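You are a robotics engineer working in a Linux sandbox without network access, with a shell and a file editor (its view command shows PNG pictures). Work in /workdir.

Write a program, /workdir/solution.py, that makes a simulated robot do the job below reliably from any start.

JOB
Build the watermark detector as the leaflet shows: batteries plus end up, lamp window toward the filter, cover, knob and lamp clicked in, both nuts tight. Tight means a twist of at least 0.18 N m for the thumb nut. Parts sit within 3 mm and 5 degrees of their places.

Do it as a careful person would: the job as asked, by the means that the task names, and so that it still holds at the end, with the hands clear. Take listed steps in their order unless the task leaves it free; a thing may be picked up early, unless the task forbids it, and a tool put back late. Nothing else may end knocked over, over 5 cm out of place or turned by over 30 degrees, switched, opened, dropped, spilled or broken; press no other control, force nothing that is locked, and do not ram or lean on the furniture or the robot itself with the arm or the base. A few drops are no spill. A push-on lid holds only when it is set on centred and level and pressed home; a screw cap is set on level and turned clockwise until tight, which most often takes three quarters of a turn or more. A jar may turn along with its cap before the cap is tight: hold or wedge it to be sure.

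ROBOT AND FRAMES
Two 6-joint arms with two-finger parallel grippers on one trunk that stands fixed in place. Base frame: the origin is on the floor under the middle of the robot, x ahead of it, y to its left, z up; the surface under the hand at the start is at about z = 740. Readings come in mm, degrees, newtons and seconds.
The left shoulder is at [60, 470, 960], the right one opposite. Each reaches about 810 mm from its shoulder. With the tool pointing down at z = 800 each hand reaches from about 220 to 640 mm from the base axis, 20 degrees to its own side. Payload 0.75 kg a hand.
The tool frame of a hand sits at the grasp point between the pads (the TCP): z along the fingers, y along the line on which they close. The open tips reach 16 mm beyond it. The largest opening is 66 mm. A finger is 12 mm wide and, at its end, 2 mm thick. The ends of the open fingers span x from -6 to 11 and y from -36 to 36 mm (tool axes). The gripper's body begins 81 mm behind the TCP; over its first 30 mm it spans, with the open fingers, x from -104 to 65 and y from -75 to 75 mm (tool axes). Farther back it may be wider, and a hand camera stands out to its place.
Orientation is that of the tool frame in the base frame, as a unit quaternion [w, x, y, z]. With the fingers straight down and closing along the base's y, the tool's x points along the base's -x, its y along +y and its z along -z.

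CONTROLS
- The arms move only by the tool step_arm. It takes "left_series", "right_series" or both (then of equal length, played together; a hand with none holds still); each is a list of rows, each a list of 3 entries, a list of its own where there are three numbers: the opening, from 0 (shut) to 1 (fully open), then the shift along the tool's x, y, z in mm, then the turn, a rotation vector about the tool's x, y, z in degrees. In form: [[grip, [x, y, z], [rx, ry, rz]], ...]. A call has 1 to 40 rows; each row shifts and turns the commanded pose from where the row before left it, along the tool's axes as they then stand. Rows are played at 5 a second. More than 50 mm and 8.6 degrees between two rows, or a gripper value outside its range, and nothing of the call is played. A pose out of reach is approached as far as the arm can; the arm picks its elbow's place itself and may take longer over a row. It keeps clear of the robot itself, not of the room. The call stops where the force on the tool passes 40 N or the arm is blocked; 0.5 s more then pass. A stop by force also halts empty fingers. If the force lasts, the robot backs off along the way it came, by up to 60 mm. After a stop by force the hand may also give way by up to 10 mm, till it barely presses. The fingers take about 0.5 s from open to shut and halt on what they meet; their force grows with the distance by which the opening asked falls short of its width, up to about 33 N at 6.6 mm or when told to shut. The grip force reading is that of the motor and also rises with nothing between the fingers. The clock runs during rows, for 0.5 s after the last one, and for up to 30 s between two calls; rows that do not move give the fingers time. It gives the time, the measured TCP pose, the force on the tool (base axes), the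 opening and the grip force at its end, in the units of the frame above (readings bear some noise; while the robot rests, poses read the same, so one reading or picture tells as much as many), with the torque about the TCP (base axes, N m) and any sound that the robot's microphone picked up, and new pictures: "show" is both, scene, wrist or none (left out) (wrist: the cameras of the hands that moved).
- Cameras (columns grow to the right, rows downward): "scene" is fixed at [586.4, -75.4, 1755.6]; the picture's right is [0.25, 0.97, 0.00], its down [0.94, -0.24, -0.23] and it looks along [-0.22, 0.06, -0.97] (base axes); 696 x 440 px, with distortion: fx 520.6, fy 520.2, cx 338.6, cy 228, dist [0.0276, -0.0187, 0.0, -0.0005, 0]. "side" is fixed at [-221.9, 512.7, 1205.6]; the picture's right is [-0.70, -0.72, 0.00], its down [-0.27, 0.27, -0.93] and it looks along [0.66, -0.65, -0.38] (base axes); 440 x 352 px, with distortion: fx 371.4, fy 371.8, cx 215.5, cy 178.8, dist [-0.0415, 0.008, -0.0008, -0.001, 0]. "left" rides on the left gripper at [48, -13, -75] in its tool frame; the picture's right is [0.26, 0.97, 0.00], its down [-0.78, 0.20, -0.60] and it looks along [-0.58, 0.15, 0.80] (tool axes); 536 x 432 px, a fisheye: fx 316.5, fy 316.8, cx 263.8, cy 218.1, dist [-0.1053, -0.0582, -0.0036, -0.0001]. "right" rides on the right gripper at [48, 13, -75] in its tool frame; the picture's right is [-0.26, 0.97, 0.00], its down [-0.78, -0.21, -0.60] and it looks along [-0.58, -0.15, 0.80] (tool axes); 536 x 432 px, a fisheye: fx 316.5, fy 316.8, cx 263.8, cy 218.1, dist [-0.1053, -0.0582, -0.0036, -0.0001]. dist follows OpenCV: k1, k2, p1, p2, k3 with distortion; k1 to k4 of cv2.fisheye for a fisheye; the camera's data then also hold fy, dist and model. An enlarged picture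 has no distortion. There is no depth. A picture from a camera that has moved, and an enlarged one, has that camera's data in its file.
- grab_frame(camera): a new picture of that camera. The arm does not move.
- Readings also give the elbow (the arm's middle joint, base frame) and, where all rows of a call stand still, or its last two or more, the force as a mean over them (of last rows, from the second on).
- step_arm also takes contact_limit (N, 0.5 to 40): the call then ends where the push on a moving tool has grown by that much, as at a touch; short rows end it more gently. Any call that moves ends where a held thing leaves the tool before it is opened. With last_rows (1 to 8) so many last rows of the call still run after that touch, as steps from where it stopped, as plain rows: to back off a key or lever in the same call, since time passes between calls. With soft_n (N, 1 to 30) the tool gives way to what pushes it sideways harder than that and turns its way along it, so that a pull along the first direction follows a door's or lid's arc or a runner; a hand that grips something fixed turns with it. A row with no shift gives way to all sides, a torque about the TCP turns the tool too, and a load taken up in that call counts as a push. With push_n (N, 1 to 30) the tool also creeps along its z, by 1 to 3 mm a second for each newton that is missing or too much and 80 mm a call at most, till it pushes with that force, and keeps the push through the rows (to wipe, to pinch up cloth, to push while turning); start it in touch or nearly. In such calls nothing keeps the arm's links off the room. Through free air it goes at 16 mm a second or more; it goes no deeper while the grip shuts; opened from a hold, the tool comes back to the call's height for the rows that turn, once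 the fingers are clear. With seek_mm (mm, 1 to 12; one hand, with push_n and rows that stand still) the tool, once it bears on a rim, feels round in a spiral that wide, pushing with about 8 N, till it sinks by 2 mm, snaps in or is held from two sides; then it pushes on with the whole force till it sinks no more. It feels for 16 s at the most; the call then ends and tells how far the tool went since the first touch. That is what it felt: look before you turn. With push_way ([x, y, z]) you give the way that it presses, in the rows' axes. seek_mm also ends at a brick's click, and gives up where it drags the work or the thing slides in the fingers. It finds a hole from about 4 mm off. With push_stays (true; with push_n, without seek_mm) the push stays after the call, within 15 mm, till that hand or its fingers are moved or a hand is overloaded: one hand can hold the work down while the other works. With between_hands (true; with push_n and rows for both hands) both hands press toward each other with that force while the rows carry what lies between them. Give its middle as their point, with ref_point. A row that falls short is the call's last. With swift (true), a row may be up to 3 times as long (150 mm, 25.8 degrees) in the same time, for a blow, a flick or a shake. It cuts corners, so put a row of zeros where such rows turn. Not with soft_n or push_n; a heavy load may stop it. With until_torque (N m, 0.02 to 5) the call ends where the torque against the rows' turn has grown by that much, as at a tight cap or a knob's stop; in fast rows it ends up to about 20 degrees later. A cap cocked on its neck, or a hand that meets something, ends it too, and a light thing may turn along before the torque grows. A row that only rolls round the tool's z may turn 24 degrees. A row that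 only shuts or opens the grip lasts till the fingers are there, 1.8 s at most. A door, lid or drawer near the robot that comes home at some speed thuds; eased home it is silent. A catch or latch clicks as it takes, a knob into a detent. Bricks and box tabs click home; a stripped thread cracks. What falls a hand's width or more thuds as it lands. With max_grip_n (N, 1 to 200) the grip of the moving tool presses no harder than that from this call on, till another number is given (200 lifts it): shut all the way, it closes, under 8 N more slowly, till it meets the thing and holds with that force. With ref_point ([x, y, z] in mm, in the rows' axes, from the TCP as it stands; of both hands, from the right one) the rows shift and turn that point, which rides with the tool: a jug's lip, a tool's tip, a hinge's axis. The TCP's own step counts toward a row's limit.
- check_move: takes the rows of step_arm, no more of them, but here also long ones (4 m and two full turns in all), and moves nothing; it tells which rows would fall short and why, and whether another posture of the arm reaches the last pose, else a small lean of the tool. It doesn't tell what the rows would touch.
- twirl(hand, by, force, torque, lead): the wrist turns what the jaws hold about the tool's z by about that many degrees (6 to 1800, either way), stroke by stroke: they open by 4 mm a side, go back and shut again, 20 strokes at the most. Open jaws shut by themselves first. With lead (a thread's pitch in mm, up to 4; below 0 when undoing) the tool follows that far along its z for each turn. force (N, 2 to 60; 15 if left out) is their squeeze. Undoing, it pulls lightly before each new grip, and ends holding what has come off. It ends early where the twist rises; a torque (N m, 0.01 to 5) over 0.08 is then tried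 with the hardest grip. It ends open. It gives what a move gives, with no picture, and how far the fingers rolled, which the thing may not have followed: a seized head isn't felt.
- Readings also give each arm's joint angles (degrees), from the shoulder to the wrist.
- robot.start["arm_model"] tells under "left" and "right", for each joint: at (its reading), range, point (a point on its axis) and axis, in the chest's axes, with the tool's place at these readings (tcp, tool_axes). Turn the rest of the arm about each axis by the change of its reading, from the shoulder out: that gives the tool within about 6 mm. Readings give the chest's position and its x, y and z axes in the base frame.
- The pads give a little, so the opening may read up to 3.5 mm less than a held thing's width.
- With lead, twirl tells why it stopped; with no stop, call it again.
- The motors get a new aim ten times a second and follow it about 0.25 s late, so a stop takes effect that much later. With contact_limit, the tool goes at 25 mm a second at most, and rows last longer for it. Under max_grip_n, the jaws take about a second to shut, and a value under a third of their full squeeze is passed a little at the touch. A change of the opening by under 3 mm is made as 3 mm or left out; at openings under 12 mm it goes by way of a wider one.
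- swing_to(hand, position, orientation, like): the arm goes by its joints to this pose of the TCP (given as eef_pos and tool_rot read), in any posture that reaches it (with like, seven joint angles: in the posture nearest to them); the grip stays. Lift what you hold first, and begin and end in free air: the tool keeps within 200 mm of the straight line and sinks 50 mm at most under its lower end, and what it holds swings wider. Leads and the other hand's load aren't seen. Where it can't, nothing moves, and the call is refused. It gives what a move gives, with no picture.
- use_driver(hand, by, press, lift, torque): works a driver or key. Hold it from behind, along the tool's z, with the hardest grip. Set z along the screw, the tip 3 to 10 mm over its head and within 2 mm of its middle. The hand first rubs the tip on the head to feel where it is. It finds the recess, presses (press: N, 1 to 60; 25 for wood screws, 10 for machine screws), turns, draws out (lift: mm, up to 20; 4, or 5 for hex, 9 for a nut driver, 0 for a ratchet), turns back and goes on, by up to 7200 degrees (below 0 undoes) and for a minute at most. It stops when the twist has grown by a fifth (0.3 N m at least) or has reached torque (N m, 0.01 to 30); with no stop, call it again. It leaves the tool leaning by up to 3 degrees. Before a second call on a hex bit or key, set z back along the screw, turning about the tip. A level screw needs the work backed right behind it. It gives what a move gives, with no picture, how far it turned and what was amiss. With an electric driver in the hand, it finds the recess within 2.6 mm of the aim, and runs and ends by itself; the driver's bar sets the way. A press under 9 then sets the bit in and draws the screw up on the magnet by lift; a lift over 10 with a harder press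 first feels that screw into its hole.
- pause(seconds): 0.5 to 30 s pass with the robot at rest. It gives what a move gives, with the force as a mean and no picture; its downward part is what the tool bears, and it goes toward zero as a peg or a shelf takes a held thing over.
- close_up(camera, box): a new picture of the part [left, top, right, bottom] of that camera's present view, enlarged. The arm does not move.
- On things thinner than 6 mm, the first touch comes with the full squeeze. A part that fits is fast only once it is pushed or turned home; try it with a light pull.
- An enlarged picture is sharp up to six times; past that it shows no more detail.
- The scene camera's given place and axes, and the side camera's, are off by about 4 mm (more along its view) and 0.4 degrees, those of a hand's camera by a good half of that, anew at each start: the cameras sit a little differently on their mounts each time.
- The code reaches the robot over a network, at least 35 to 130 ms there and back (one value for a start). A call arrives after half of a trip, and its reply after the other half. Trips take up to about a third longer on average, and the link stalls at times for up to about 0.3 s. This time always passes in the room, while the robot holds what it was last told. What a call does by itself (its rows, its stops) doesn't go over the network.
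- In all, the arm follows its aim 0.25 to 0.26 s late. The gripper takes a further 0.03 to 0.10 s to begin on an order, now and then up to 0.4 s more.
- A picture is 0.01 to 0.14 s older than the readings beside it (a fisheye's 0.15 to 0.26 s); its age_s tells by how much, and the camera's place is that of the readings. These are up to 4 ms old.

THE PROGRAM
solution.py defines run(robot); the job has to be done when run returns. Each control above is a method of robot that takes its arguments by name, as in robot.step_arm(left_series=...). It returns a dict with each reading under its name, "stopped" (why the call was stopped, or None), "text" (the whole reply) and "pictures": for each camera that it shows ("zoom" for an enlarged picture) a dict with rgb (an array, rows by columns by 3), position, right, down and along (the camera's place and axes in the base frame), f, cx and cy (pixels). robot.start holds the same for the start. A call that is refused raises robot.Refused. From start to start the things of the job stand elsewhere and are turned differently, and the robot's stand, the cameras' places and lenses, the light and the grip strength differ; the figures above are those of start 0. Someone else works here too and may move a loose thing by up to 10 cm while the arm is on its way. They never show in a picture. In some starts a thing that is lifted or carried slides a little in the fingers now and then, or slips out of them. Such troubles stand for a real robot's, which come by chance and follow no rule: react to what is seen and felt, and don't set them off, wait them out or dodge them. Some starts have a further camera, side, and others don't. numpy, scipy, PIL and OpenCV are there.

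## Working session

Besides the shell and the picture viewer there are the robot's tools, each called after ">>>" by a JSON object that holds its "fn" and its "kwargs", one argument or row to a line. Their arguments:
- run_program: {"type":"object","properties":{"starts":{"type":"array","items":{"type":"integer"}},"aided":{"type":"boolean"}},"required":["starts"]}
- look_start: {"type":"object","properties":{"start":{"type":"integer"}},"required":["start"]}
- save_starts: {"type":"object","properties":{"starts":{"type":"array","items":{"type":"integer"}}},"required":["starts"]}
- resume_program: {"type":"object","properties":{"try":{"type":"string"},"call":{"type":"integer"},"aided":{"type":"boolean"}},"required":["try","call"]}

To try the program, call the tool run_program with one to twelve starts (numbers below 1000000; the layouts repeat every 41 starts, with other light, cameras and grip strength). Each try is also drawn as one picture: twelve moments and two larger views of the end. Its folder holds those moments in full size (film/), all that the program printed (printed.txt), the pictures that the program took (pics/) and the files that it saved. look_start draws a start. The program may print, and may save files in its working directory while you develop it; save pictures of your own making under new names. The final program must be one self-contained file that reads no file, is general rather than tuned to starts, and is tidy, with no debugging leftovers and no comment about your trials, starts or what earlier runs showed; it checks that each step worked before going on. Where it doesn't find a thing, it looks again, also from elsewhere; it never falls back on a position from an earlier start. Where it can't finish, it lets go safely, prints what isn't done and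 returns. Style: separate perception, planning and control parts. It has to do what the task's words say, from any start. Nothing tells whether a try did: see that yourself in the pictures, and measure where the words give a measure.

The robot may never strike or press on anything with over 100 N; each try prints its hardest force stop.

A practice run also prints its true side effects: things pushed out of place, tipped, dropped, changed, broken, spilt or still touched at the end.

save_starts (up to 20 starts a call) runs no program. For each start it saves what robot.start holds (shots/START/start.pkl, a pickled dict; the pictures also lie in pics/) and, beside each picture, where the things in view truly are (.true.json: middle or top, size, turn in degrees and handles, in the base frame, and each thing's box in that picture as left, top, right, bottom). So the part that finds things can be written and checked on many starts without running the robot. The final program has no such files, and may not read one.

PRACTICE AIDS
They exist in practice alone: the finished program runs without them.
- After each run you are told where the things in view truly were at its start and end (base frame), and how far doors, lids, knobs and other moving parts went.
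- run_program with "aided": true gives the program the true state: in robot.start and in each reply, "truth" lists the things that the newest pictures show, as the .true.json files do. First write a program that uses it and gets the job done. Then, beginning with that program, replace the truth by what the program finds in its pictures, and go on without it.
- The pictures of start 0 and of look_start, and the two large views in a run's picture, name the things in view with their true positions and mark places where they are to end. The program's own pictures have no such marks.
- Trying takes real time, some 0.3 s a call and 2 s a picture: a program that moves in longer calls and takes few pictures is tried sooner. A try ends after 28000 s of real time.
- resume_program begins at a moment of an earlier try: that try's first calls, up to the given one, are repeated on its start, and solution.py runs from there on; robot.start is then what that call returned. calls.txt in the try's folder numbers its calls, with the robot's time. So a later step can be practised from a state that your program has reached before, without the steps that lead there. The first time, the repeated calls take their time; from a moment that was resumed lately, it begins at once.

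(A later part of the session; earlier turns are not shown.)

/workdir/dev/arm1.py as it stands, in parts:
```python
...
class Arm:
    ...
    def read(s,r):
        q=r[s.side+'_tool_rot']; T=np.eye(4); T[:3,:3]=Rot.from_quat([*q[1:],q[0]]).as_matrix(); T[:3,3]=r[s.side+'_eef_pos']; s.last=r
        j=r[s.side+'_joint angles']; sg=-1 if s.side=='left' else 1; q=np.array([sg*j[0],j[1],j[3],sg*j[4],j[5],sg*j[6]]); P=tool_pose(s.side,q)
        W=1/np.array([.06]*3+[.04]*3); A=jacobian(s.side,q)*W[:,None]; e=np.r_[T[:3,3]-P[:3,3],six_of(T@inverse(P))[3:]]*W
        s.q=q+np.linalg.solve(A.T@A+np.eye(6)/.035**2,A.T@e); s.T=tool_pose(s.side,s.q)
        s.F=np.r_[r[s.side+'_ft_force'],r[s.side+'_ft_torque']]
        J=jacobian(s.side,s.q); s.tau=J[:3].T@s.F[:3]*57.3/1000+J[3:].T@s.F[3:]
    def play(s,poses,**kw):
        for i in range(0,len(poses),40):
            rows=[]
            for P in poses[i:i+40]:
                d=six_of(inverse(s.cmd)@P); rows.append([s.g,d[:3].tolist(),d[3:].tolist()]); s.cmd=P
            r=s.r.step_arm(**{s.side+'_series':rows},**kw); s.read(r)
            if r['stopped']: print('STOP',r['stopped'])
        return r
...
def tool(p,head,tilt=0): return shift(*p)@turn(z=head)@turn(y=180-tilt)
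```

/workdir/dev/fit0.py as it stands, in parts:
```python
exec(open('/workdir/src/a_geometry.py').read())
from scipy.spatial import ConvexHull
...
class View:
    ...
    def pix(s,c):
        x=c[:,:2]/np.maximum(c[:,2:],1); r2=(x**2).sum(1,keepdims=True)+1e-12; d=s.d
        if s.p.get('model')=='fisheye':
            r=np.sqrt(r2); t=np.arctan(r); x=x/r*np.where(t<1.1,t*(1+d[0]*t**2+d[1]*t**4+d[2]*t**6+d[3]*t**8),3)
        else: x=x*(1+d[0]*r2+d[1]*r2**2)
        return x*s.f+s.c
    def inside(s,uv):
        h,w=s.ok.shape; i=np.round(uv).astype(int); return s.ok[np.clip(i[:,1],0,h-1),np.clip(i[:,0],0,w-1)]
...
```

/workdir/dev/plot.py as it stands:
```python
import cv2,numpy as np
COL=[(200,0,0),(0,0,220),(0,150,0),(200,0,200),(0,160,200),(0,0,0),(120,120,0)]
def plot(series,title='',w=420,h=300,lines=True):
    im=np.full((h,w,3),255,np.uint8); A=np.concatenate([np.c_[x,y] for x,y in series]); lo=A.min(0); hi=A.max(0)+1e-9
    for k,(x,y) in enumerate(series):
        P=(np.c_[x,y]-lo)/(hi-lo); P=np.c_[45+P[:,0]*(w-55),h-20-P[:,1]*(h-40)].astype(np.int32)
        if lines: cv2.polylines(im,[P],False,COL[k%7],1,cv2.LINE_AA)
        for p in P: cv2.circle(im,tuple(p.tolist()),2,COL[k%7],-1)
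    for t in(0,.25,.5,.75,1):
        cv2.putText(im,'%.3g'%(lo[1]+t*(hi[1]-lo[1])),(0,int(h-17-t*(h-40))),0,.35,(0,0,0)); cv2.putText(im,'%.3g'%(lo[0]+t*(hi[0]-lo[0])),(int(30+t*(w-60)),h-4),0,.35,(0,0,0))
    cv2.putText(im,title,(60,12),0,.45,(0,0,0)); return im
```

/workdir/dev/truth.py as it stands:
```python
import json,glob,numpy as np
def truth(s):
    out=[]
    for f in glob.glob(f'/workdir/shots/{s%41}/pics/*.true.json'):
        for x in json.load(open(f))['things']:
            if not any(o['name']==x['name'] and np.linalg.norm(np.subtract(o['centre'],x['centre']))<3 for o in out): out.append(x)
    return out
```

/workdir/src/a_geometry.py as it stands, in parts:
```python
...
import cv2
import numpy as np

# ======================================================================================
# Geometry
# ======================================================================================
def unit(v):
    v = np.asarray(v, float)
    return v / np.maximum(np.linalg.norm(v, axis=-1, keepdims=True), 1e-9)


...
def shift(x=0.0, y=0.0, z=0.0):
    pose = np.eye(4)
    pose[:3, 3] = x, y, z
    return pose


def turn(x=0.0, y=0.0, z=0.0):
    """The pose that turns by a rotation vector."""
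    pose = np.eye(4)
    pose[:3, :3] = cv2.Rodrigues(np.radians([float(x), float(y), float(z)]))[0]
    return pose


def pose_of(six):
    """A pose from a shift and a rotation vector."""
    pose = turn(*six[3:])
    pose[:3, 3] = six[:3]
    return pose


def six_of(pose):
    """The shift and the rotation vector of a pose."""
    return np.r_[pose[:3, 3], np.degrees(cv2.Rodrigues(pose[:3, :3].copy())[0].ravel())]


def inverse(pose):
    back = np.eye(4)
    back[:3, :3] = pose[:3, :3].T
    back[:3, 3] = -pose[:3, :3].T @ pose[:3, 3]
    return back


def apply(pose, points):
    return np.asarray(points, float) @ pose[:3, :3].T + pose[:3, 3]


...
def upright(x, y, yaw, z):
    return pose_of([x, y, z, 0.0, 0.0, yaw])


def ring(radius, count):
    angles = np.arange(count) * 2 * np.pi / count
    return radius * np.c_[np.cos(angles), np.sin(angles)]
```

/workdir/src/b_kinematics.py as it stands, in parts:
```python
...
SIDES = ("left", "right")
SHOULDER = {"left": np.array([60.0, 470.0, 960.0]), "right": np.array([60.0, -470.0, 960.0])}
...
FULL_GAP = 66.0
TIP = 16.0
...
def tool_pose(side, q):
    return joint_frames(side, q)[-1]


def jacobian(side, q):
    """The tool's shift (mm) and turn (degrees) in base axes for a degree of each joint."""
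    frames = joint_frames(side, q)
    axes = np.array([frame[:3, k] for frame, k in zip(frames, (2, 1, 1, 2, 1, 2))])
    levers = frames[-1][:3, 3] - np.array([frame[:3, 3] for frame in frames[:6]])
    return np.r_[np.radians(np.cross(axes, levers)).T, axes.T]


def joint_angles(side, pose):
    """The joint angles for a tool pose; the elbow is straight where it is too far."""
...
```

```bash
cd /workdir; cat runs/010_start*/out.txt; cat > dev/col1.py <<'E'
exec(open('dev/fit0.py').read())
from truth import truth
from plot import *; from montage import montage
import collections,json
S=collections.defaultdict(list); W=[]
def feat(c): l=np.log(np.asarray(c,float)+6); return np.stack([l[...,0]-l[...,1],l[...,1]-l[...,2],l[...,1]],-1)
for n in range(40):
    st=pickle.load(open(f'shots/{n}/start.pkl','rb')); v=View(st['pictures']['scene']); C=inverse(v.pose); im=v.p['rgb']
    def at(P): uv=np.round(v.pix(apply(C,P))).astype(int); uv=uv[v.inside(uv)]; return im[uv[:,1],uv[:,0]]
    f=feat(at([(x,y,740) for x in range(280,620,5) for y in range(-350,350,5)])); f=f[(f[:,0]>.03)&(f[:,1]>.12)]; w=np.median(f,0); W.append(np.r_[w,np.percentile(f-w,[5,95],axis=0).T.ravel()])
    for t in json.load(open(f'shots/{n}/pics/000_scene.true.json'))['things']:
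        off={'detector case':(-35,30,30),'stamp carrier':(22,0,10),'pressure bridge':(28,8,9),'thumb nut':(8,0,14),'filter stand':(0,11,16)}.get(t['name'],(0,0,t['foot_top_z'][1]-740))
        c=at([apply(upright(*t['centre'][:2],t['yaw'],740),off)])
        if len(c): S[t['name']].append(feat(c[0])-w)
print(np.percentile(W,[0,50,100],axis=0))
for k,v in S.items():
    if len(v)>15: print('%-16s'%k,*np.percentile(v,[5,20,50,80,95],axis=0).T)
E
python3 dev/col1.py
```

```text
right plain mean [ 2.3   2.43  4.85  0.38 -0.44  0.12] sd [0.43 0.56 1.   0.02 0.12 0.04]
right run mean [ 2.6   3.73  4.53  0.76 -0.42 -0.05] sd [0.38 0.26 0.86 0.11 0.13 0.09]
   then [ 0.43 -0.04  1.27  0.46  0.02  1.06] [0.29 0.16 0.76 0.3  0.16 0.88]
right runall mean [-0.68  4.52  1.81  0.84  0.25 -0.05] sd [0.74 0.25 0.78 0.1  0.2  0.11]
right runfast mean [ 2.61  4.32  4.57  0.78 -0.45 -0.05] sd [0.66 0.49 0.89 0.07 0.17 0.13]
left plain mean [ 3.64 -0.52  7.39 -0.38 -0.85  0.11] sd [0.36 0.51 0.47 0.01 0.04 0.02]
left run mean [ 3.38 -0.21  7.51 -0.29 -0.88 -0.14] sd [0.26 0.25 0.23 0.08 0.08 0.07]
   then [-0.01 -0.06  0.16  0.04 -0.05  0.19] [0.28 0.15 0.38 0.24 0.14 0.44]
left runall mean [-0.04 -0.45  5.62 -0.27 -0.51 -0.05] sd [1.04 0.46 0.78 0.1  0.25 0.1 ]
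left runfast mean [ 2.59 -0.38  7.27 -0.23 -0.99 -0.02] sd [0.27 0.26 0.24 0.06 0.1  0.12]
right plain mean [ 2.55  2.55  4.68  0.37 -0.18  0.19] sd [0.88 0.59 1.29 0.01 0.15 0.03]
right run mean [ 1.67  3.23  2.86  0.7  -0.23 -0.08] sd [0.98 0.54 2.48 0.13 0.28 0.08]
   then [ 0.31 -0.14  1.21  0.74 -0.23  2.31] [0.58 0.25 1.37 0.91 0.19 2.61]
right runall mean [-0.5   3.51  2.15  0.58  0.18 -0.05] sd [1.35 0.65 1.25 0.11 0.28 0.08]
right runfast mean [ 2.57  3.94  3.89  0.63 -0.31  0.06] sd [0.88 0.88 1.69 0.05 0.14 0.07]
left plain mean [ 2.88 -0.51  6.71 -0.22 -0.8   0.07] sd [0.63 0.69 0.66 0.01 0.03 0.04]
left run mean [ 2.93 -0.44  6.57 -0.1  -0.74 -0.16] sd [0.83 0.64 0.54 0.13 0.1  0.09]
   then [ 0.22 -0.12  0.29  0.18 -0.18  0.48] [0.19 0.36 0.29 0.59 0.37 0.5 ]
left runall mean [-0.76  0.1   3.92 -0.19 -0.26 -0.13] sd [0.97 0.6  0.57 0.08 0.22 0.14]
left runfast mean [ 1.91 -0.44  6.32 -0.08 -0.87 -0.  ] sd [0.56 0.75 0.71 0.15 0.12 0.06]
[[ 0.09  0.17  4.7  -0.1   0.03 -0.17  0.03 -1.09  0.16]
 [ 0.14  0.21  4.98 -0.03  0.04 -0.06  0.06 -0.51  0.27]
 [ 0.34  0.32  5.13 -0.03  0.14 -0.05  0.1  -0.27  0.43]]
detector case    [-0.33 -0.31 -0.28 -0.23 -0.14] [-0.43 -0.39 -0.35 -0.31 -0.22] [-0.8  -0.43 -0.06  0.09  0.15]
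anvil plate      [-0.2  -0.18 -0.15 -0.15 -0.14] [-0.31 -0.27 -0.25 -0.23 -0.21] [-1.11 -1.   -0.83 -0.64 -0.42]
stamp carrier    [-0.15  0.34  0.57  0.64  0.67] [-0.22 -0.17 -0.13 -0.07 -0.02] [-0.95 -0.91 -0.76 -0.54 -0.43]
acrylic block    [-0.17 -0.14 -0.14 -0.13 -0.12] [-0.24 -0.18 -0.13 -0.12 -0.09] [-1.02 -0.22 -0.04  0.04  0.22]
pressure bridge  [-0.16 -0.16 -0.15 -0.14 -0.12] [-0.27 -0.24 -0.22 -0.21 -0.2 ] [-1.04 -0.67  0.02  0.17  0.33]
battery          [-0.17 -0.16 -0.14 -0.13 -0.09] [-0.27 -0.24 -0.22 -0.2  -0.13] [-0.37 -0.02  0.33  0.56  0.69]
orange filter    [-0.05  0.02  0.11  0.29  0.45] [-0.07 -0.02  0.1   0.39  0.67] [-0.63 -0.36  0.22  0.35  0.51]
thumb nut        [-0.13 -0.03  0.07  0.1   0.13] [-0.05  0.21  0.59  0.75  0.96] [-0.93 -0.43 -0.12  0.25  0.61]
battery cover    [-0.31 -0.29 -0.27 -0.15 -0.13] [-0.41 -0.38 -0.35 -0.3  -0.22] [-1.26 -0.3   0.11  0.23  0.31]
plug-in lamp     [-0.16 -0.15 -0.14 -0.13 -0.12] [-0.23 -0.22 -0.19 -0.17 -0.16] [0.08 0.43 0.55 0.61 0.72]
dimmer knob      [-0.18 -0.15 -0.13 -0.09 -0.05] [-0.29 -0.26 -0.24 -0.21 -0.09] [-0.93 -0.74 -0.48 -0.3   0.03]
filter stand     [-0.1   0.08  0.25  0.43  0.48] [-0.14  0.06  0.33  0.72  0.93] [-1.05 -0.49 -0.11  0.24  0.37]
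title plate      [-0.15 -0.14 -0.1   0.05  0.08] [-0.24 -0.22  0.28  0.61  0.69] [-1.27 -0.66  0.16  0.53  0.69]
cover rack       [-0.15 -0.13 -0.01  0.01  0.06] [-0.23 -0.21 -0.04 -0.01  0.03] [-1.19 -0.94 -0.47 -0.1   0.  ]
```

```bash
cd /workdir
python3 - <<'E'
s=open('src/a_geometry.py').read()
s=s.replace("import numpy as np\n","import numpy as np\nfrom scipy.spatial import ConvexHull\nfrom scipy.spatial.transform import Rotation\n")
open('src/a_geometry.py','w').write(s)
E
cat > src/c_models.py <<'E'
# ======================================================================================
# Models of the fingers and of the kit
# ======================================================================================

TABLE = 740.0
DECK = 30.0
BRACKET_TOP = 54.0
STUD_TOP = 104.0


def rectangle(x0, x1, y0, y1):
    return [(x0, y0), (x1, y0), (x1, y1), (x0, y1)]


def centred(width, depth, x=0.0, y=0.0):
    return rectangle(x - width / 2, x + width / 2, y - depth / 2, y + depth / 2)


class Solid:
    """A convex body."""

    def __init__(self, corners):
        self.corners = np.array(corners, float)
        self.planes = np.unique(ConvexHull(self.corners).equations.round(5), axis=0)

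    def hides(self, points, eye, growth):
        """Whether the body, grown a little, cuts the line from each point to the eye."""
        near = points @ self.planes[:, :3].T + self.planes[:, 3] - growth
        far = self.planes[:, :3] @ eye + self.planes[:, 3] - growth
        crossing = near / np.where(abs(near - far) < 1e-9, 1e-9, near - far)
        enters = np.where(near > 0, np.where(far > 0, 2.0, crossing), 0.0).max(axis=1)
        leaves = np.where((near <= 0) & (far > 0), crossing, 1.0).min(axis=1)
        return enters < leaves


class Shape:
    """The edges, the bulk and the colours of a rigid thing."""

    def __init__(self, spacing=3.0):
        self.spacing = spacing
        self.points, self.tangents = [], []
        self.rods, self.solids, self.patches = [], [], []

    def line(self, start, end):
        start, end = np.array(start, float), np.array(end, float)
        count = max(2, round(np.linalg.norm(end - start) / self.spacing))
        self.points.append(np.linspace(start, end, count + 2)[1:-1])
        self.tangents.append(np.tile(unit(end - start), (count, 1)))
        return self

    def outline(self, corners, z):
        for k, corner in enumerate(corners):
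            self.line((*corners[k - 1], z), (*corner, z))
        return self

    def circle(self, radius, z, x=0.0, y=0.0):
        spokes = ring(1.0, max(10, round(2.4 * radius)))
        self.points.append(np.c_[spokes * radius + [x, y], np.full(len(spokes), z)])
        self.tangents.append(np.c_[-spokes[:, 1], spokes[:, 0], np.zeros(len(spokes))])
        return self

    def bulk(self, corners, low, high):
        self.solids.append(Solid([(*corner, z) for corner in corners for z in (low, high)]))
        return self

    def cage(self, corners, low, high):
        for corner in corners:
            self.line((*corner, low), (*corner, high))
        return self.outline(corners, low).outline(corners, high)

    def box(self, width, depth, height):
        return self.cage(centred(width, depth), 0, height).bulk(centred(width, depth), 0, height)

    def rod(self, radius, low, high, x=0.0, y=0.0):
        self.rods.append((np.array([x, y]), radius, np.arange(low + 2, high - 1.5, 2.5)))
        return self.bulk(ring(radius, 16) + [x, y], low, high)

    def paint(self, colour, normal, xs, ys, zs):
        self.patches.append((colour, np.array(normal, float), np.array(list(itertools.product(xs, ys, zs)), float)))
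        return self

    def paint_box(self, colour, size):
        for axis, sign in itertools.product(range(3), (-1, 1)):
            spans = [np.array([-0.38, 0.38]) * length for length in size]
            spans[axis] = np.array([sign * size[axis] / 2])
            self.paint(colour, sign * np.eye(3)[axis], spans[0], spans[1], spans[2] + size[2] / 2)
        return self

    def paint_round(self, colour, radius, zs):
        for x, y in ring(1.0, 12):
            self.paint(colour, (x, y, 0), [radius * x], [radius * y], zs)
        return self

    def edges(self, eye):
        """Points on the edges, and on the outlines of rods as an eye sees them, with tangents."""
        points, tangents = list(self.points), list(self.tangents)
        for middle, radius, heights in self.rods:
            toward = eye[:2] - middle
            spread = np.arccos(radius / max(radius, np.hypot(*toward)))
            for angle in np.arctan2(toward[1], toward[0]) + np.array([-spread, spread]):
                foot = middle + radius * np.array([np.cos(angle), np.sin(angle)])
                points.append(np.c_[np.tile(foot, (len(heights), 1)), heights])
                tangents.append(np.tile([0.0, 0.0, 1.0], (len(heights), 1)))
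        return np.concatenate(points), np.concatenate(tangents)

    def corners(self):
        return np.concatenate([solid.corners for solid in self.solids])


# Cross-sections of a finger: z, lowest and highest x, inner and outer y beyond half the gap.
FINGER_SECTIONS = np.array([[TIP, -0.8, 9.2, 0.0, 1.7], [-40.0, -20.6, 20.2, 5.4, 25.6],
                            [-50.0, -24.0, 33.0, 6.3, 30.0], [-81.0, -30.0, 36.0, 6.3, 42.0]])


def fingers_shape(gap):
    shape = Shape(spacing=2.0)
    for sign in (1, -1):
        sections = [[(x, sign * (gap / 2 + y), z) for x, y in rectangle(*spans)] for z, *spans in FINGER_SECTIONS]
        shape.solids += [Solid(lower + upper) for lower, upper in zip(sections, sections[1:])]
        tip, root = np.array(sections[:2])
        shape.line(tip[0], tip[1]).line(tip[1], tip[0])
        for corner in range(3):
            shape.line(tip[corner], 0.25 * tip[corner] + 0.75 * root[corner])
    return shape


def case_shape():
    shape = Shape(spacing=4.0).box(184, 120, DECK)
    shape.paint("blue", (0, 0, 1), (-86, -40, 82), (-48, 0, 48), [DECK])
    shape.circle(13.75, DECK, -66, 6).circle(13.75, DECK, -66, 36).rod(3, DECK, 42, -66, -38)
    shape.outline(centred(45.6, 9.7, 22, 20), DECK).outline(centred(41.4, 21.7, 22, 42), DECK)
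    for sign in (1, -1):
        half = [(16.4, 23), (16.4, 26.4), (31.6, 26.4), (31.6, -26.4), (16.4, -26.4), (16.4, -23), (28.2, -23), (28.2, 23)]
        corners = np.array(half) * [sign, 1] + [22, -14]
        shape.cage(corners, DECK, BRACKET_TOP)
        for wall in ([0, 1, 2, 7], [2, 3, 6, 7], [3, 4, 5, 6]):
            shape.bulk(corners[wall], DECK - 1, BRACKET_TOP)
        shape.rod(2.9, DECK, STUD_TOP, 22 + 42 * sign, -14)
    return shape


def battery_shape():
    shape = Shape().rod(13, 0, 48).circle(13, 0).circle(13, 48).circle(3.2, 50)
    shape.paint_round("green", 13, (8, 30)).paint_round("yellow", 13, [42])
    return shape.paint("grey", (0, 0, 1), (-6, 6), (-6, 6), [48]).paint("grey", (0, 0, -1), (-6, 6), (-6, 6), [0])


def knob_shape():
    shape = Shape().rod(11, 0, 15.6).circle(11, 0).circle(10.8, 15.6).circle(3.5, 0)
    shape.paint("dark", (0, 0, 1), (-5, 5), (-5, 5), [16]).paint("dark", (0, 0, -1), (-5, 5), (-5, 5), [0])
    return shape.paint_round("dark", 11, [8])


def nut_shape():
    shape = Shape().rod(13.3, 3, 14).circle(13.3, 3).circle(13.3, 14).circle(3.1, 14)
    shape.circle(3.1, 0).circle(7, 0).bulk(ring(7, 12), 0, 3)
    shape.paint("brass", (0, 0, 1), (-6, 6), (-6, 6), [14]).paint("brass", (0, 0, -1), (-7, 7), (-7, 7), [3])
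    return shape.paint_round("brass", 13.3, [8])


def cover_shape():
    return Shape().box(34, 64, 40).outline(centred(29, 59), 0).paint_box("blue", (34, 64, 40))


def carrier_shape():
    shape = Shape().box(54, 44, 10).paint_box("red", (54, 44, 10))
    return shape.outline(centred(24, 30), 10)


def lamp_shape():
    shape = Shape().box(40, 20, 52).paint_box("pale", (40, 20, 52))
    shape.paint("yellow", (0, -1, 0), (-8, -3, 3, 8), [-10], (39, 42, 45))
    return shape.paint("pale", (0, 1, 0), (-8, -3, 3, 8), [10], (39, 42, 45))


def bridge_shape():
    shape = Shape().box(106, 44, 9).paint_box("grey", (106, 44, 9))
    return shape.circle(15, 9).circle(3.9, 9, 42).circle(3.9, 9, -42)


def leaflet_shape():
    shape = Shape(spacing=10.0)
    board = [(-210, 0, 1), (210, 0, 1), (210, 135, 265), (-210, 135, 265)]
    for k, corner in enumerate(board):
        shape.line(board[k - 1], corner)
    shape.solids.append(Solid(board + [(-210, 193, 0), (210, 193, 0)]))
    return shape


def plain_box(colour, *size):
    return size, Shape().box(*size).paint_box(colour, size)


@dataclass(eq=False)
class Kind:
    """A sort of thing. It looks the same in `turns` turns about its z axis."""
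    name: str
    size: tuple
    shape: Shape
    turns: int = 2
    grip_height: float = 2.5
    opaque: bool = True

    @property
    def is_round(self):
        return self.turns > 2

    @property
    def radius(self):
        return self.size[0] / 2 if self.is_round else np.hypot(*self.size[:2]) / 2

    @property
    def middle(self):
        return np.array([0.0, 0.0, self.size[2] / 2])

    def twins(self, pose):
        return [pose @ turn(z=360 * k / self.turns) for k in range(self.turns)]


CASE = Kind("detector case", (184, 120, DECK), case_shape(), turns=1)
BATTERY = Kind("battery", (26, 26, 50), battery_shape(), turns=24, grip_height=27)
KNOB = Kind("dimmer knob", (22, 22, 16), knob_shape(), turns=24, grip_height=4)
COVER = Kind("battery cover", (34, 64, 40), cover_shape(), grip_height=16)
ANVIL = Kind("anvil plate", *plain_box("dark", 54, 44, 12), grip_height=3)
CARRIER = Kind("stamp carrier", (54, 44, 10), carrier_shape())
BLOCK = Kind("acrylic block", *plain_box("clear", 54, 44, 28), grip_height=9, opaque=False)
FILTER = Kind("orange filter", *plain_box("orange", 44, 8, 62), grip_height=44)
LAMP = Kind("plug-in lamp", (40, 20, 52), lamp_shape(), turns=1, grip_height=30)
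BRIDGE = Kind("pressure bridge", (106, 44, 9), bridge_shape())
NUT = Kind("thumb nut", (27, 27, 14), nut_shape(), turns=24, grip_height=4.5)
STAND = Kind("filter stand", (60, 32, 16), Shape().box(60, 32, 16))
LEAFLET = Kind("leaflet", (420, 193, 265), leaflet_shape(), turns=1)
STAND_FLOOR = 4.0


@dataclass(eq=False)
class Socket:
    """A part's place on the case: its foot meets the mouth at `mouth` and is home at `seat`."""
    kind: Kind
    x: float
    y: float
    mouth: float
    seat: float
    clicks: bool = False

    def at(self, height):
        return shift(self.x, self.y, height)


# The steps of the leaflet, in its order.
SOCKETS = [
    Socket(BATTERY, -66, 36, DECK, 10), Socket(BATTERY, -66, 6, DECK, 10),
    Socket(KNOB, -66, -38, 42, DECK, clicks=True), Socket(COVER, -66, 21, 58, DECK, clicks=True),
    Socket(ANVIL, 22, -14, BRACKET_TOP, DECK), Socket(CARRIER, 22, -14, BRACKET_TOP, 42),
    Socket(BLOCK, 22, -14, BRACKET_TOP, 52), Socket(FILTER, 22, 20, DECK, 10),
    Socket(LAMP, 22, 42, DECK, 10, clicks=True), Socket(BRIDGE, 22, -14, STUD_TOP, 80),
    Socket(NUT, -20, -14, STUD_TOP, 89), Socket(NUT, 64, -14, STUD_TOP, 89),
]


E
cat > src/d_tracking.py <<'E'
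# ======================================================================================
# Perception: pictures, and one Kalman filter over the arms, the cameras and the things
# ======================================================================================

CAMERA_MOUNT = {"left": [48, -13, -75, -31.17, -23.95, 72.44], "right": [48, 13, -75, -25.67, -33.39, 100.8]}
HAND_PLAY = np.array([1.0, 1.0, 1.0, 0.25, 0.25, 0.25])
WOOD_HUE = np.array([0.15, 0.23])
DIRECTIONS = 8


def on_table(spread, twist):
    """The doubt about a thing that stands flat on something."""
    return [spread, spread, 0.05, 0.05, 0.05, twist]


def tones_of(rgb):
    """Log red over green, log green over blue, and log green."""
    logs = np.log(np.asarray(rgb, np.float32) + 6)
    return np.stack([logs[..., 0] - logs[..., 1], logs[..., 1] - logs[..., 2], logs[..., 1]], axis=-1)


def colours_of(rgb, wood):
    """For each colour name, which pixels may be of it; `wood` is the tone of the table."""
    tones = tones_of(rgb) - wood
    red, yellow, light = tones[..., 0] + WOOD_HUE[0], tones[..., 1] + WOOD_HUE[1], tones[..., 2]
    grey = (red > -0.07) & (red < 0.08) & (abs(yellow) < 0.12)
    return {
        "wood": (red > 0.075) & (red < 0.33) & (yellow > 0.12) & (yellow < 0.42) & (yellow > 0.9 * red),
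        "blue": (red < -0.04) & (red + yellow < -0.11) & (yellow < 0),
        "red": (red > 0.36) & (yellow < 0.55 * red),
        "orange": (red > 0.2) & (yellow > 0.25) & (red + yellow > 0.62),
        "yellow": (yellow > 0.4) & (red < 0.6 * yellow),
        "brass": (yellow > 0.36) & (red < 0.6 * yellow),
        "green": (red < -0.1) & (yellow > 0.02),
        "grey": grey,
        "dark": grey & (light < -0.2),
        "pale": (abs(red) < 0.13) & (yellow > -0.08) & (yellow < 0.26) & (light > -0.7),
        "clear": (red > -0.1) & (red < 0.08) & (yellow > 0) & (yellow < 0.22) & (abs(light + 0.1) < 0.5),
    }


class View:
    """One picture, with its lens and the frame of the camera that took it."""

    def __init__(self, picture, camera):
        self.camera = camera
        self.image = cv2.GaussianBlur(picture["rgb"].astype(np.float32), (0, 0), 0.8)
        self.focal = np.array([picture["f"], picture.get("fy", picture["f"])])
        self.centre = np.array([picture["cx"], picture["cy"]])
        self.dist = np.array(picture.get("dist", np.zeros(4)))
        self.fisheye = picture.get("model") == "fisheye"
        self.valid = np.zeros(self.image.shape[:2], bool)
        self.valid[4:-4, 4:-4] = True
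        if self.fisheye:
            rows, columns = np.indices(self.valid.shape)
            self.valid &= np.hypot(columns - self.centre[0], rows - self.centre[1]) < 0.8 * self.focal[0]
        self.slopes = [cv2.Sobel(self.image, -1, 1 - k, k) / 8 for k in (0, 1)]
        self.grain = max(0.5, np.median(np.linalg.norm(self.slopes[0], axis=2)[self.valid]))
        self._edge_maps = {}

    def pixels(self, points):
        """Where points of the camera's frame show."""
        flat = points[:, :2] / np.maximum(points[:, 2:], 1.0)
        square = (flat**2).sum(axis=1, keepdims=True) + 1e-12
        if self.fisheye:
            angle = np.arctan(np.sqrt(square))
            bent = angle * np.polyval([*self.dist[::-1], 1.0], np.minimum(angle, 1.05) ** 2)
            flat = flat * bent / np.sqrt(square)
        else:
            flat = flat * np.polyval([self.dist[1], self.dist[0], 1.0], np.minimum(square, 1.5))
        return flat * self.focal + self.centre

    def project(self, points):
        return self.pixels(apply(inverse(self.camera.pose()), np.atleast_2d(points)))

    def cells(self, pixels):
        """Row and column indices, kept inside the picture."""
        whole = np.rint(pixels).astype(int)
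        return whole[..., 1].clip(0, self.valid.shape[0] - 1), whole[..., 0].clip(0, self.valid.shape[1] - 1)

    def edge_maps(self, blur):
        """For each direction, how near each pixel is to an edge across that direction."""
        if not self._edge_maps:
            across, down = self.slopes
            xx, xy, yy = (across**2).sum(axis=2), (across * down).sum(axis=2), (down**2).sum(axis=2)
            angles = np.arange(DIRECTIONS, dtype=np.float32)[:, None, None] * np.float32(np.pi / DIRECTIONS)
            steep = np.sqrt(abs(xx * np.cos(angles) ** 2 + xy * np.sin(2 * angles) + yy * np.sin(angles) ** 2))
            around = np.array([cv2.blur(layer, (9, 9)) for layer in steep])
            sharp = steep - np.maximum(1.5 * np.roll(steep, DIRECTIONS // 2, axis=0), around) - np.float32(self.grain)
            sharp = np.clip(sharp / np.float32(2 + self.grain), 0, 1) * self.valid
            self._edge_maps[0] = [cv2.dilate(layer, np.ones((3, 3))) for layer in sharp]
        if blur not in self._edge_maps:
            self._edge_maps[blur] = np.array([cv2.GaussianBlur(layer, (0, 0), blur) for layer in self._edge_maps[0]])
        return self._edge_maps[blur]

    def edge_scores(self, pixels, normals, blur):
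        """How well each of several sets of pixels lies on edges with the given normals."""
        layers = np.rint(np.arctan2(normals[:, 1], normals[:, 0]) / np.pi * DIRECTIONS).astype(int) % DIRECTIONS
        nearness = self.edge_maps(blur)[(layers, *self.cells(pixels))]
        return np.minimum(nearness * max(1.0, blur / 1.8), 1.0).mean(axis=-1)

    def nearest_edges(self, pixels, normals, spread):
        """The distance along each normal to the likeliest edge, and how clear that edge is."""
        reach = np.ceil(2.5 * spread) + 2
        steps = np.arange(-reach, reach + 0.1, 0.5)
        places = pixels[:, None] + steps[:, None] * normals[:, None]
        sideways = (normals[:, ::-1] * [1, -1])[:, None]
        profile = sum(cv2.remap(self.image, (places + k * sideways).astype(np.float32), None, cv2.INTER_CUBIC,
                                borderMode=cv2.BORDER_REPLICATE) for k in (-1.5, 0.0, 1.5)) / 3
        steep = np.linalg.norm(profile[:, 2:] - profile[:, :-2], axis=2)
        before, here, after = steep[:, :-2], steep[:, 1:-1], steep[:, 2:]
        peak = (here > before) & (here >= after)
        offsets = steps[2:-2] + peak * 0.25 * (before - after) / np.minimum(before - 2 * here + after, -1e-6)
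        clear = peak * np.clip((here - 1.5 * self.grain) / (2.5 + self.grain), 0, 1)
        best = np.arange(len(pixels)), (clear * here**0.3 * np.exp(-0.22 * (offsets / spread) ** 2)).argmax(axis=1)
        return offsets[best], clear[best]


class Frame:
    """A pose within a parent frame. The filter shifts and turns it along the parent's axes."""
    freedoms = 6

    def __init__(self, parent, local):
        self.parent, self.local, self.slot = parent, local, None

    def base(self):
        return self.parent.pose() if self.parent else np.eye(4)

    def pose(self):
        return self.base() @ self.local

    def moved(self, local, step):
        after = turn(*step[3:]) @ local
        after[:3, 3] = local[:3, 3] + step[:3]
        return after

    def twists(self):
        """How the world's origin would shift, and the world turn, with each freedom."""
        axes, spins = self.base()[:3, :3], np.radians(self.base()[:3, :3])
        return np.block([[axes, np.cross(self.pose()[:3, 3], spins.T).T], [np.zeros((3, 3)), spins]])

    def chain(self):
        return [self] + (self.parent.chain() if self.parent else [])


class Joints(Frame):
    """An arm whose joints lie off their readings by an offset and by a sag under gravity."""
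    freedoms = 12

    def __init__(self, side):
        super().__init__(None, np.zeros(self.freedoms))
        self.side, self.readings, self.loads = side, np.zeros(6), np.zeros(6)

    def read(self, readings):
        self.readings, self.loads = readings, -jacobian(self.side, readings)[2] / 10

    def angles(self):
        return self.readings + self.local[:6] + self.local[6:] * self.loads

    def readings_for(self, pose):
        angles = joint_angles(self.side, pose)
        return angles - self.local[:6] + self.local[6:] * jacobian(self.side, angles)[2] / 10

    def pose(self):
        return tool_pose(self.side, self.angles())

    def moved(self, local, step):
        return local + step

    def twists(self):
        rates = jacobian(self.side, self.angles())
        spins = np.radians(rates[3:])
        twists = np.r_[rates[:3] + np.cross(self.pose()[:3, 3], spins.T).T, spins]
        return np.c_[twists, twists * self.loads]


class Thing(Frame):
    """A thing on the table (no parent), in a hand or on another thing."""

    def __init__(self, kind, parent, local):
        super().__init__(parent, local)
        self.kind, self.shape = kind, kind.shape

    def middle(self):
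        return apply(self.pose(), self.kind.middle)


class Hand(Frame):
    """The true tool frame, which has some play about where the joints put it."""

    def __init__(self, side):
        super().__init__(Joints(side), np.eye(4))
        self.side, self.joints = side, self.parent
        self.camera = Frame(self, pose_of(CAMERA_MOUNT[side]))
        self.shape, self.seen_at = fingers_shape(FULL_GAP), np.zeros(6)

    def readings_for(self, pose):
        return self.joints.readings_for(pose @ inverse(self.local))


class Tracker:
    """Keeps all frames with their joint uncertainty, and corrects them by the edges in pictures."""

    def __init__(self):
        self.covariance, self.frames, self.things = np.zeros((0, 0)), [], []
        self.random = np.random.default_rng(0)
        self.hands = {side: Hand(side) for side in SIDES}
        for hand in self.hands.values():
            self.add(hand.joints, [1.0, 1.0, 1.0, 2.0, 2.0, 2.0, 0.0, 0.6, 0.8, 0.8, 0.8, 0.0])
            self.add(hand, HAND_PLAY)
            self.add(hand.camera, [2.0, 2.0, 2.5, 0.2, 0.2, 0.2])

    def add(self, frame, doubt):
        frame.slot = len(self.covariance) + np.arange(frame.freedoms)
        self.covariance = np.pad(self.covariance, (0, frame.freedoms))
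        self.frames.append(frame)
        if isinstance(frame, Thing):
            self.things.append(frame)
        self.loosen(frame, doubt)
        return frame

    def remove(self, thing):
        self.things.remove(thing)
        self.frames.remove(thing)
        self.covariance = np.delete(np.delete(self.covariance, thing.slot, 0), thing.slot, 1)
        for frame in self.frames:
            frame.slot = frame.slot - thing.freedoms * (frame.slot[0] > thing.slot[0])

    def loosen(self, frame, doubt):
        self.covariance[frame.slot, frame.slot] += np.square(doubt)

    def attach(self, thing, parent, doubt, pose=None):
        """Makes a thing ride on another frame from now on."""
        pose = thing.pose() if pose is None else pose
        thing.parent = parent
        thing.local = inverse(thing.base()) @ pose
        self.covariance[thing.slot, :] = self.covariance[:, thing.slot] = 0.0
        self.loosen(thing, doubt)

    def renew_play(self, hand):
        """Forgets a hand's play as far as the arm has moved since its last picture."""
        kept = 0.97 * np.exp(-np.linalg.norm(hand.joints.readings - hand.seen_at) / 25)
        hand.local, hand.seen_at = pose_of(kept * six_of(hand.local)), hand.joints.readings
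        self.covariance[hand.slot, :] *= kept
        self.covariance[:, hand.slot] *= kept
        self.loosen(hand, HAND_PLAY * np.sqrt(1 - kept**2))

    def snapshot(self):
        return self.covariance.copy(), [frame.local for frame in self.frames]

    def restore(self, snapshot):
        self.covariance = snapshot[0].copy()
        for frame, local in zip(self.frames, snapshot[1]):
            frame.local = local

    def in_sight(self, view, body, points):
        """Which of a body's own points show in a view."""
        pose, eye = body.pose(), view.camera.pose()[:3, 3]
        world = apply(pose, points)
        shown = view.valid[view.cells(view.project(world))]
        bearings = unit(world - eye)
        screens = [thing for thing in self.things if thing.kind.opaque or thing is body]
        for screen in dict.fromkeys(screens + [body, view.camera.parent or body]):
            place = screen.pose()
            outline = unit(apply(place, screen.shape.corners()) - eye)
            axis = unit(outline.mean(axis=0))
            behind = shown & (bearings @ axis > (outline @ axis).min() - 0.002)
            if behind.any():
                back = inverse(place)
                for solid in screen.shape.solids:
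                    shown[behind] &= ~solid.hides(apply(back, world[behind]), apply(back, eye),
                                                  -0.15 if screen is body else 0.8)
        return shown

    def visible_edges(self, view, body):
        points, tangents = body.shape.edges((inverse(body.pose()) @ view.camera.pose())[:3, 3])
        shown = self.in_sight(view, body, points)
        return points[shown], tangents[shown]

    def colour_score(self, view, thing, wood):
        """The share of a thing's visible patches that have the colour they should."""
        eye = (inverse(thing.pose()) @ view.camera.pose())[:3, 3]
        patches = [(colour, point) for colour, normal, points in thing.shape.patches for point in points
                   if unit(eye - point) @ normal > 0.12]
        points = np.array([point for _, point in patches])
        colours = colours_of(view.image[view.cells(view.project(apply(thing.pose(), points)))], wood)
        right = np.array([colours[colour][k] for k, (colour, _) in enumerate(patches)])
        shown = self.in_sight(view, thing, points)
        return right[shown].sum() / max(shown.sum(), 2)

    def linearise(self, view, body, points, tangents):
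        """The pixels of edge points, their normals, and how the pixels move with the state."""
        pose, to_camera = body.pose(), inverse(view.camera.pose())
        world = apply(pose, points)
        pixels, *nudged = [view.pixels(apply(to_camera, world + step)) for step in np.r_[[[0, 0, 0]], 0.1 * np.eye(3)]]
        rates = np.stack([10 * (moved - pixels) for moved in nudged], axis=2)
        normals = unit(np.einsum("nij,nj->ni", rates, tangents @ pose[:3, :3].T))[:, ::-1] * [-1, 1]
        twists = np.zeros((6, len(self.covariance)))
        for frame in set(body.chain()) ^ set(view.camera.chain()):
            twists[:, frame.slot] = frame.twists() * (1 if frame in body.chain() else -1)
        return pixels, normals, np.concatenate([rates, np.cross(world[:, None], rates)], axis=2), twists

    def search(self, view, pixels, normals, rates, doubt):
        """Tries many twists within a covariance; returns the one that best lays pixels on edges."""
        values, vectors = np.linalg.eigh(doubt)
        root = vectors * np.sqrt(values.clip(0))
        some = slice(None, None, max(1, len(pixels) // 110))
        moves = (rates[some] @ root).reshape(-1, 6)
        values, vectors = np.linalg.eigh(moves.T @ moves / len(moves))
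        tries = 1.3 * self.random.standard_normal((int(np.clip(40 * np.sqrt(1 + values / 3).prod(), 300, 9000)), 6))
        tries[0] = 0.0
        for blur in (4.0, 4.0, 2.0, 2.0, 2.0):
            scores = view.edge_scores(pixels[some] + (tries @ moves.T).reshape(len(tries), -1, 2), normals[some], blur)
            best = tries[np.argsort(0.002 * (tries**2).sum(axis=1) - scores)[:25]]
            steps = self.random.standard_normal((600, 6)) * np.minimum(0.5, 0.35 * blur / np.sqrt(values.clip(1e-9)))
            tries = np.r_[best, np.repeat(best, 24, axis=0) + steps @ vectors.T]
        return root @ best[0]

    def align(self, view, body, doubt=None, needed=0.55):
        """Fits a body's edges to a view. Returns the share that match, or 0 if the fit is refused."""
        edges = self.visible_edges(view, body)
        if len(edges[0]) < 16:
            return 0.0
        before = self.snapshot()
        if doubt is not None:
            self.loosen(body, doubt)
        pixels, normals, rates, twists = self.linearise(view, body, *edges)
        prior = twists @ self.covariance @ twists.T
        gain = self.covariance @ twists.T
        involved = set(body.chain()) | set(view.camera.chain())

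        def move(pull, frames):
            for frame, local in zip(self.frames, before[1]):
                if frame in frames:
                    frame.local = frame.moved(local, gain[frame.slot] @ pull)

        pull = np.zeros(6)
        if np.einsum("nij,jk,nik->n", rates, prior, rates).mean() > 2.5**2:
            pull = np.linalg.pinv(prior, rcond=1e-14) @ self.search(view, pixels, normals, rates, prior)
        for k, spread in enumerate((2.5, 1.8, 1.3, 1.0, 0.8, 0.8)):
            move(pull, involved)
            edges = self.visible_edges(view, body) if k in (0, 3) else edges
            if len(edges[0]) < 16:
                self.restore(before)
                return 0.0
            pixels, normals, rates, _ = self.linearise(view, body, *edges)
            offsets, clear = view.nearest_edges(pixels, normals, spread)
            rows = np.einsum("ni,nij->nj", normals, rates)
            noise = 0.4**2 + 0.15**2 * (rows[:, :3] ** 2).sum(axis=1)
            weights = clear / (1 + (offsets / (1.5 * spread)) ** 2) ** 2 / noise * min(0.5, 50 / len(rows))
            information = rows.T @ (rows * weights[:, None])
            blend = np.linalg.inv(np.eye(6) + information @ prior)
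            pull = blend @ (rows.T @ (weights * offsets) + information @ prior @ pull)
        share = np.mean((offsets**2 < 6 * noise) & (clear > 0.25))
        if share < needed or pull @ prior @ pull > 40:
            self.restore(before)
            return 0.0
        move(pull, self.frames)
        self.covariance -= gain @ blend @ information @ gain.T
        self.covariance = (self.covariance + self.covariance.T) / 2
        return share


E
cat src/a_geometry.py src/b_kinematics.py dev/arm1.py - > solution.py <<'E'
def run(robot):
    sys.stdout=open('out.txt','w',1)
    A={s:Arm(robot,s) for s in SIDES}; log=[('start',robot.start)]; T=robot.start['truth']
    def jm(a,P,**k):
        q0=joint_angles(a.side,a.cmd); q1=joint_angles(a.side,P); n=int(max(np.linalg.norm(P[:3,3]-a.cmd[:3,3])/32,np.linalg.norm(six_of(inverse(a.cmd)@P)[3:])/6))+1
        return a.play([tool_pose(a.side,q0+(q1-q0)*(i+1)/n) for i in range(n)]+[P]*2,**k)
    for s,sg in(('left',1),('right',-1)):
        P=tool([75,220*sg,985],-86*sg); q=Rot.from_matrix(P[:3,:3]).as_quat()
        r=robot.swing_to(hand=s,position=P[:3,3].tolist(),orientation=[q[3],*q[:3]],like=[86,-15,0,119,0,76,0]); A[s].read(r); A[s].cmd=A[s].T; print(r['text'])
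    r=robot.grab_frame(camera='scene'); log.append(('scene',r)); p=r['pictures']['scene']; h,w=p['rgb'].shape[:2]; T=r['truth']
    for x in T:
        if x['name'] in('cover rack','filter stand','leaf rack','detector leaflet'): continue
        c=np.array([p['right'],p['down'],p['along']])@(x['centre']-p['position']); u,v=c[:2]/c[2]*p['f']+[p['cx'],p['cy']]; z=min(6,c[2]/p['f']/(.6 if 'case' in x['name'] else .45))
        try: log.append(('zoom',robot.close_up(camera='scene',box=[u-w/2/z,v-h/2/z,u+w/2/z,v+h/2/z]),x))
        except robot.Refused as e: print(e)
    case=np.array([x for x in T if 'case' in x['name']][0]['centre'][:2])
    for s,sg in(('left',1),('right',-1)):
        a=A[s]; sh=SHOULDER[s][:2]; d=case-sh; az=np.degrees(np.arctan2(d[1],d[0]))
        log.append((s,jm(a,tool([*(sh+unit(d)*min(520,np.hypot(*d))),950],az,15),show='wrist')))
        for x in [x for x in T[1:13] if 300<np.hypot(*(x['centre'][:2]-sh))<560 and x['centre'][0]<520][:4]:
            log.append((s,jm(a,tool([*x['centre'][:2],885],az),show='wrist')))
        jm(a,tool([75,220*sg,985],-86*sg))
    pickle.dump(log,open('log.pkl','wb'))
E
```

```text
(no output)
```

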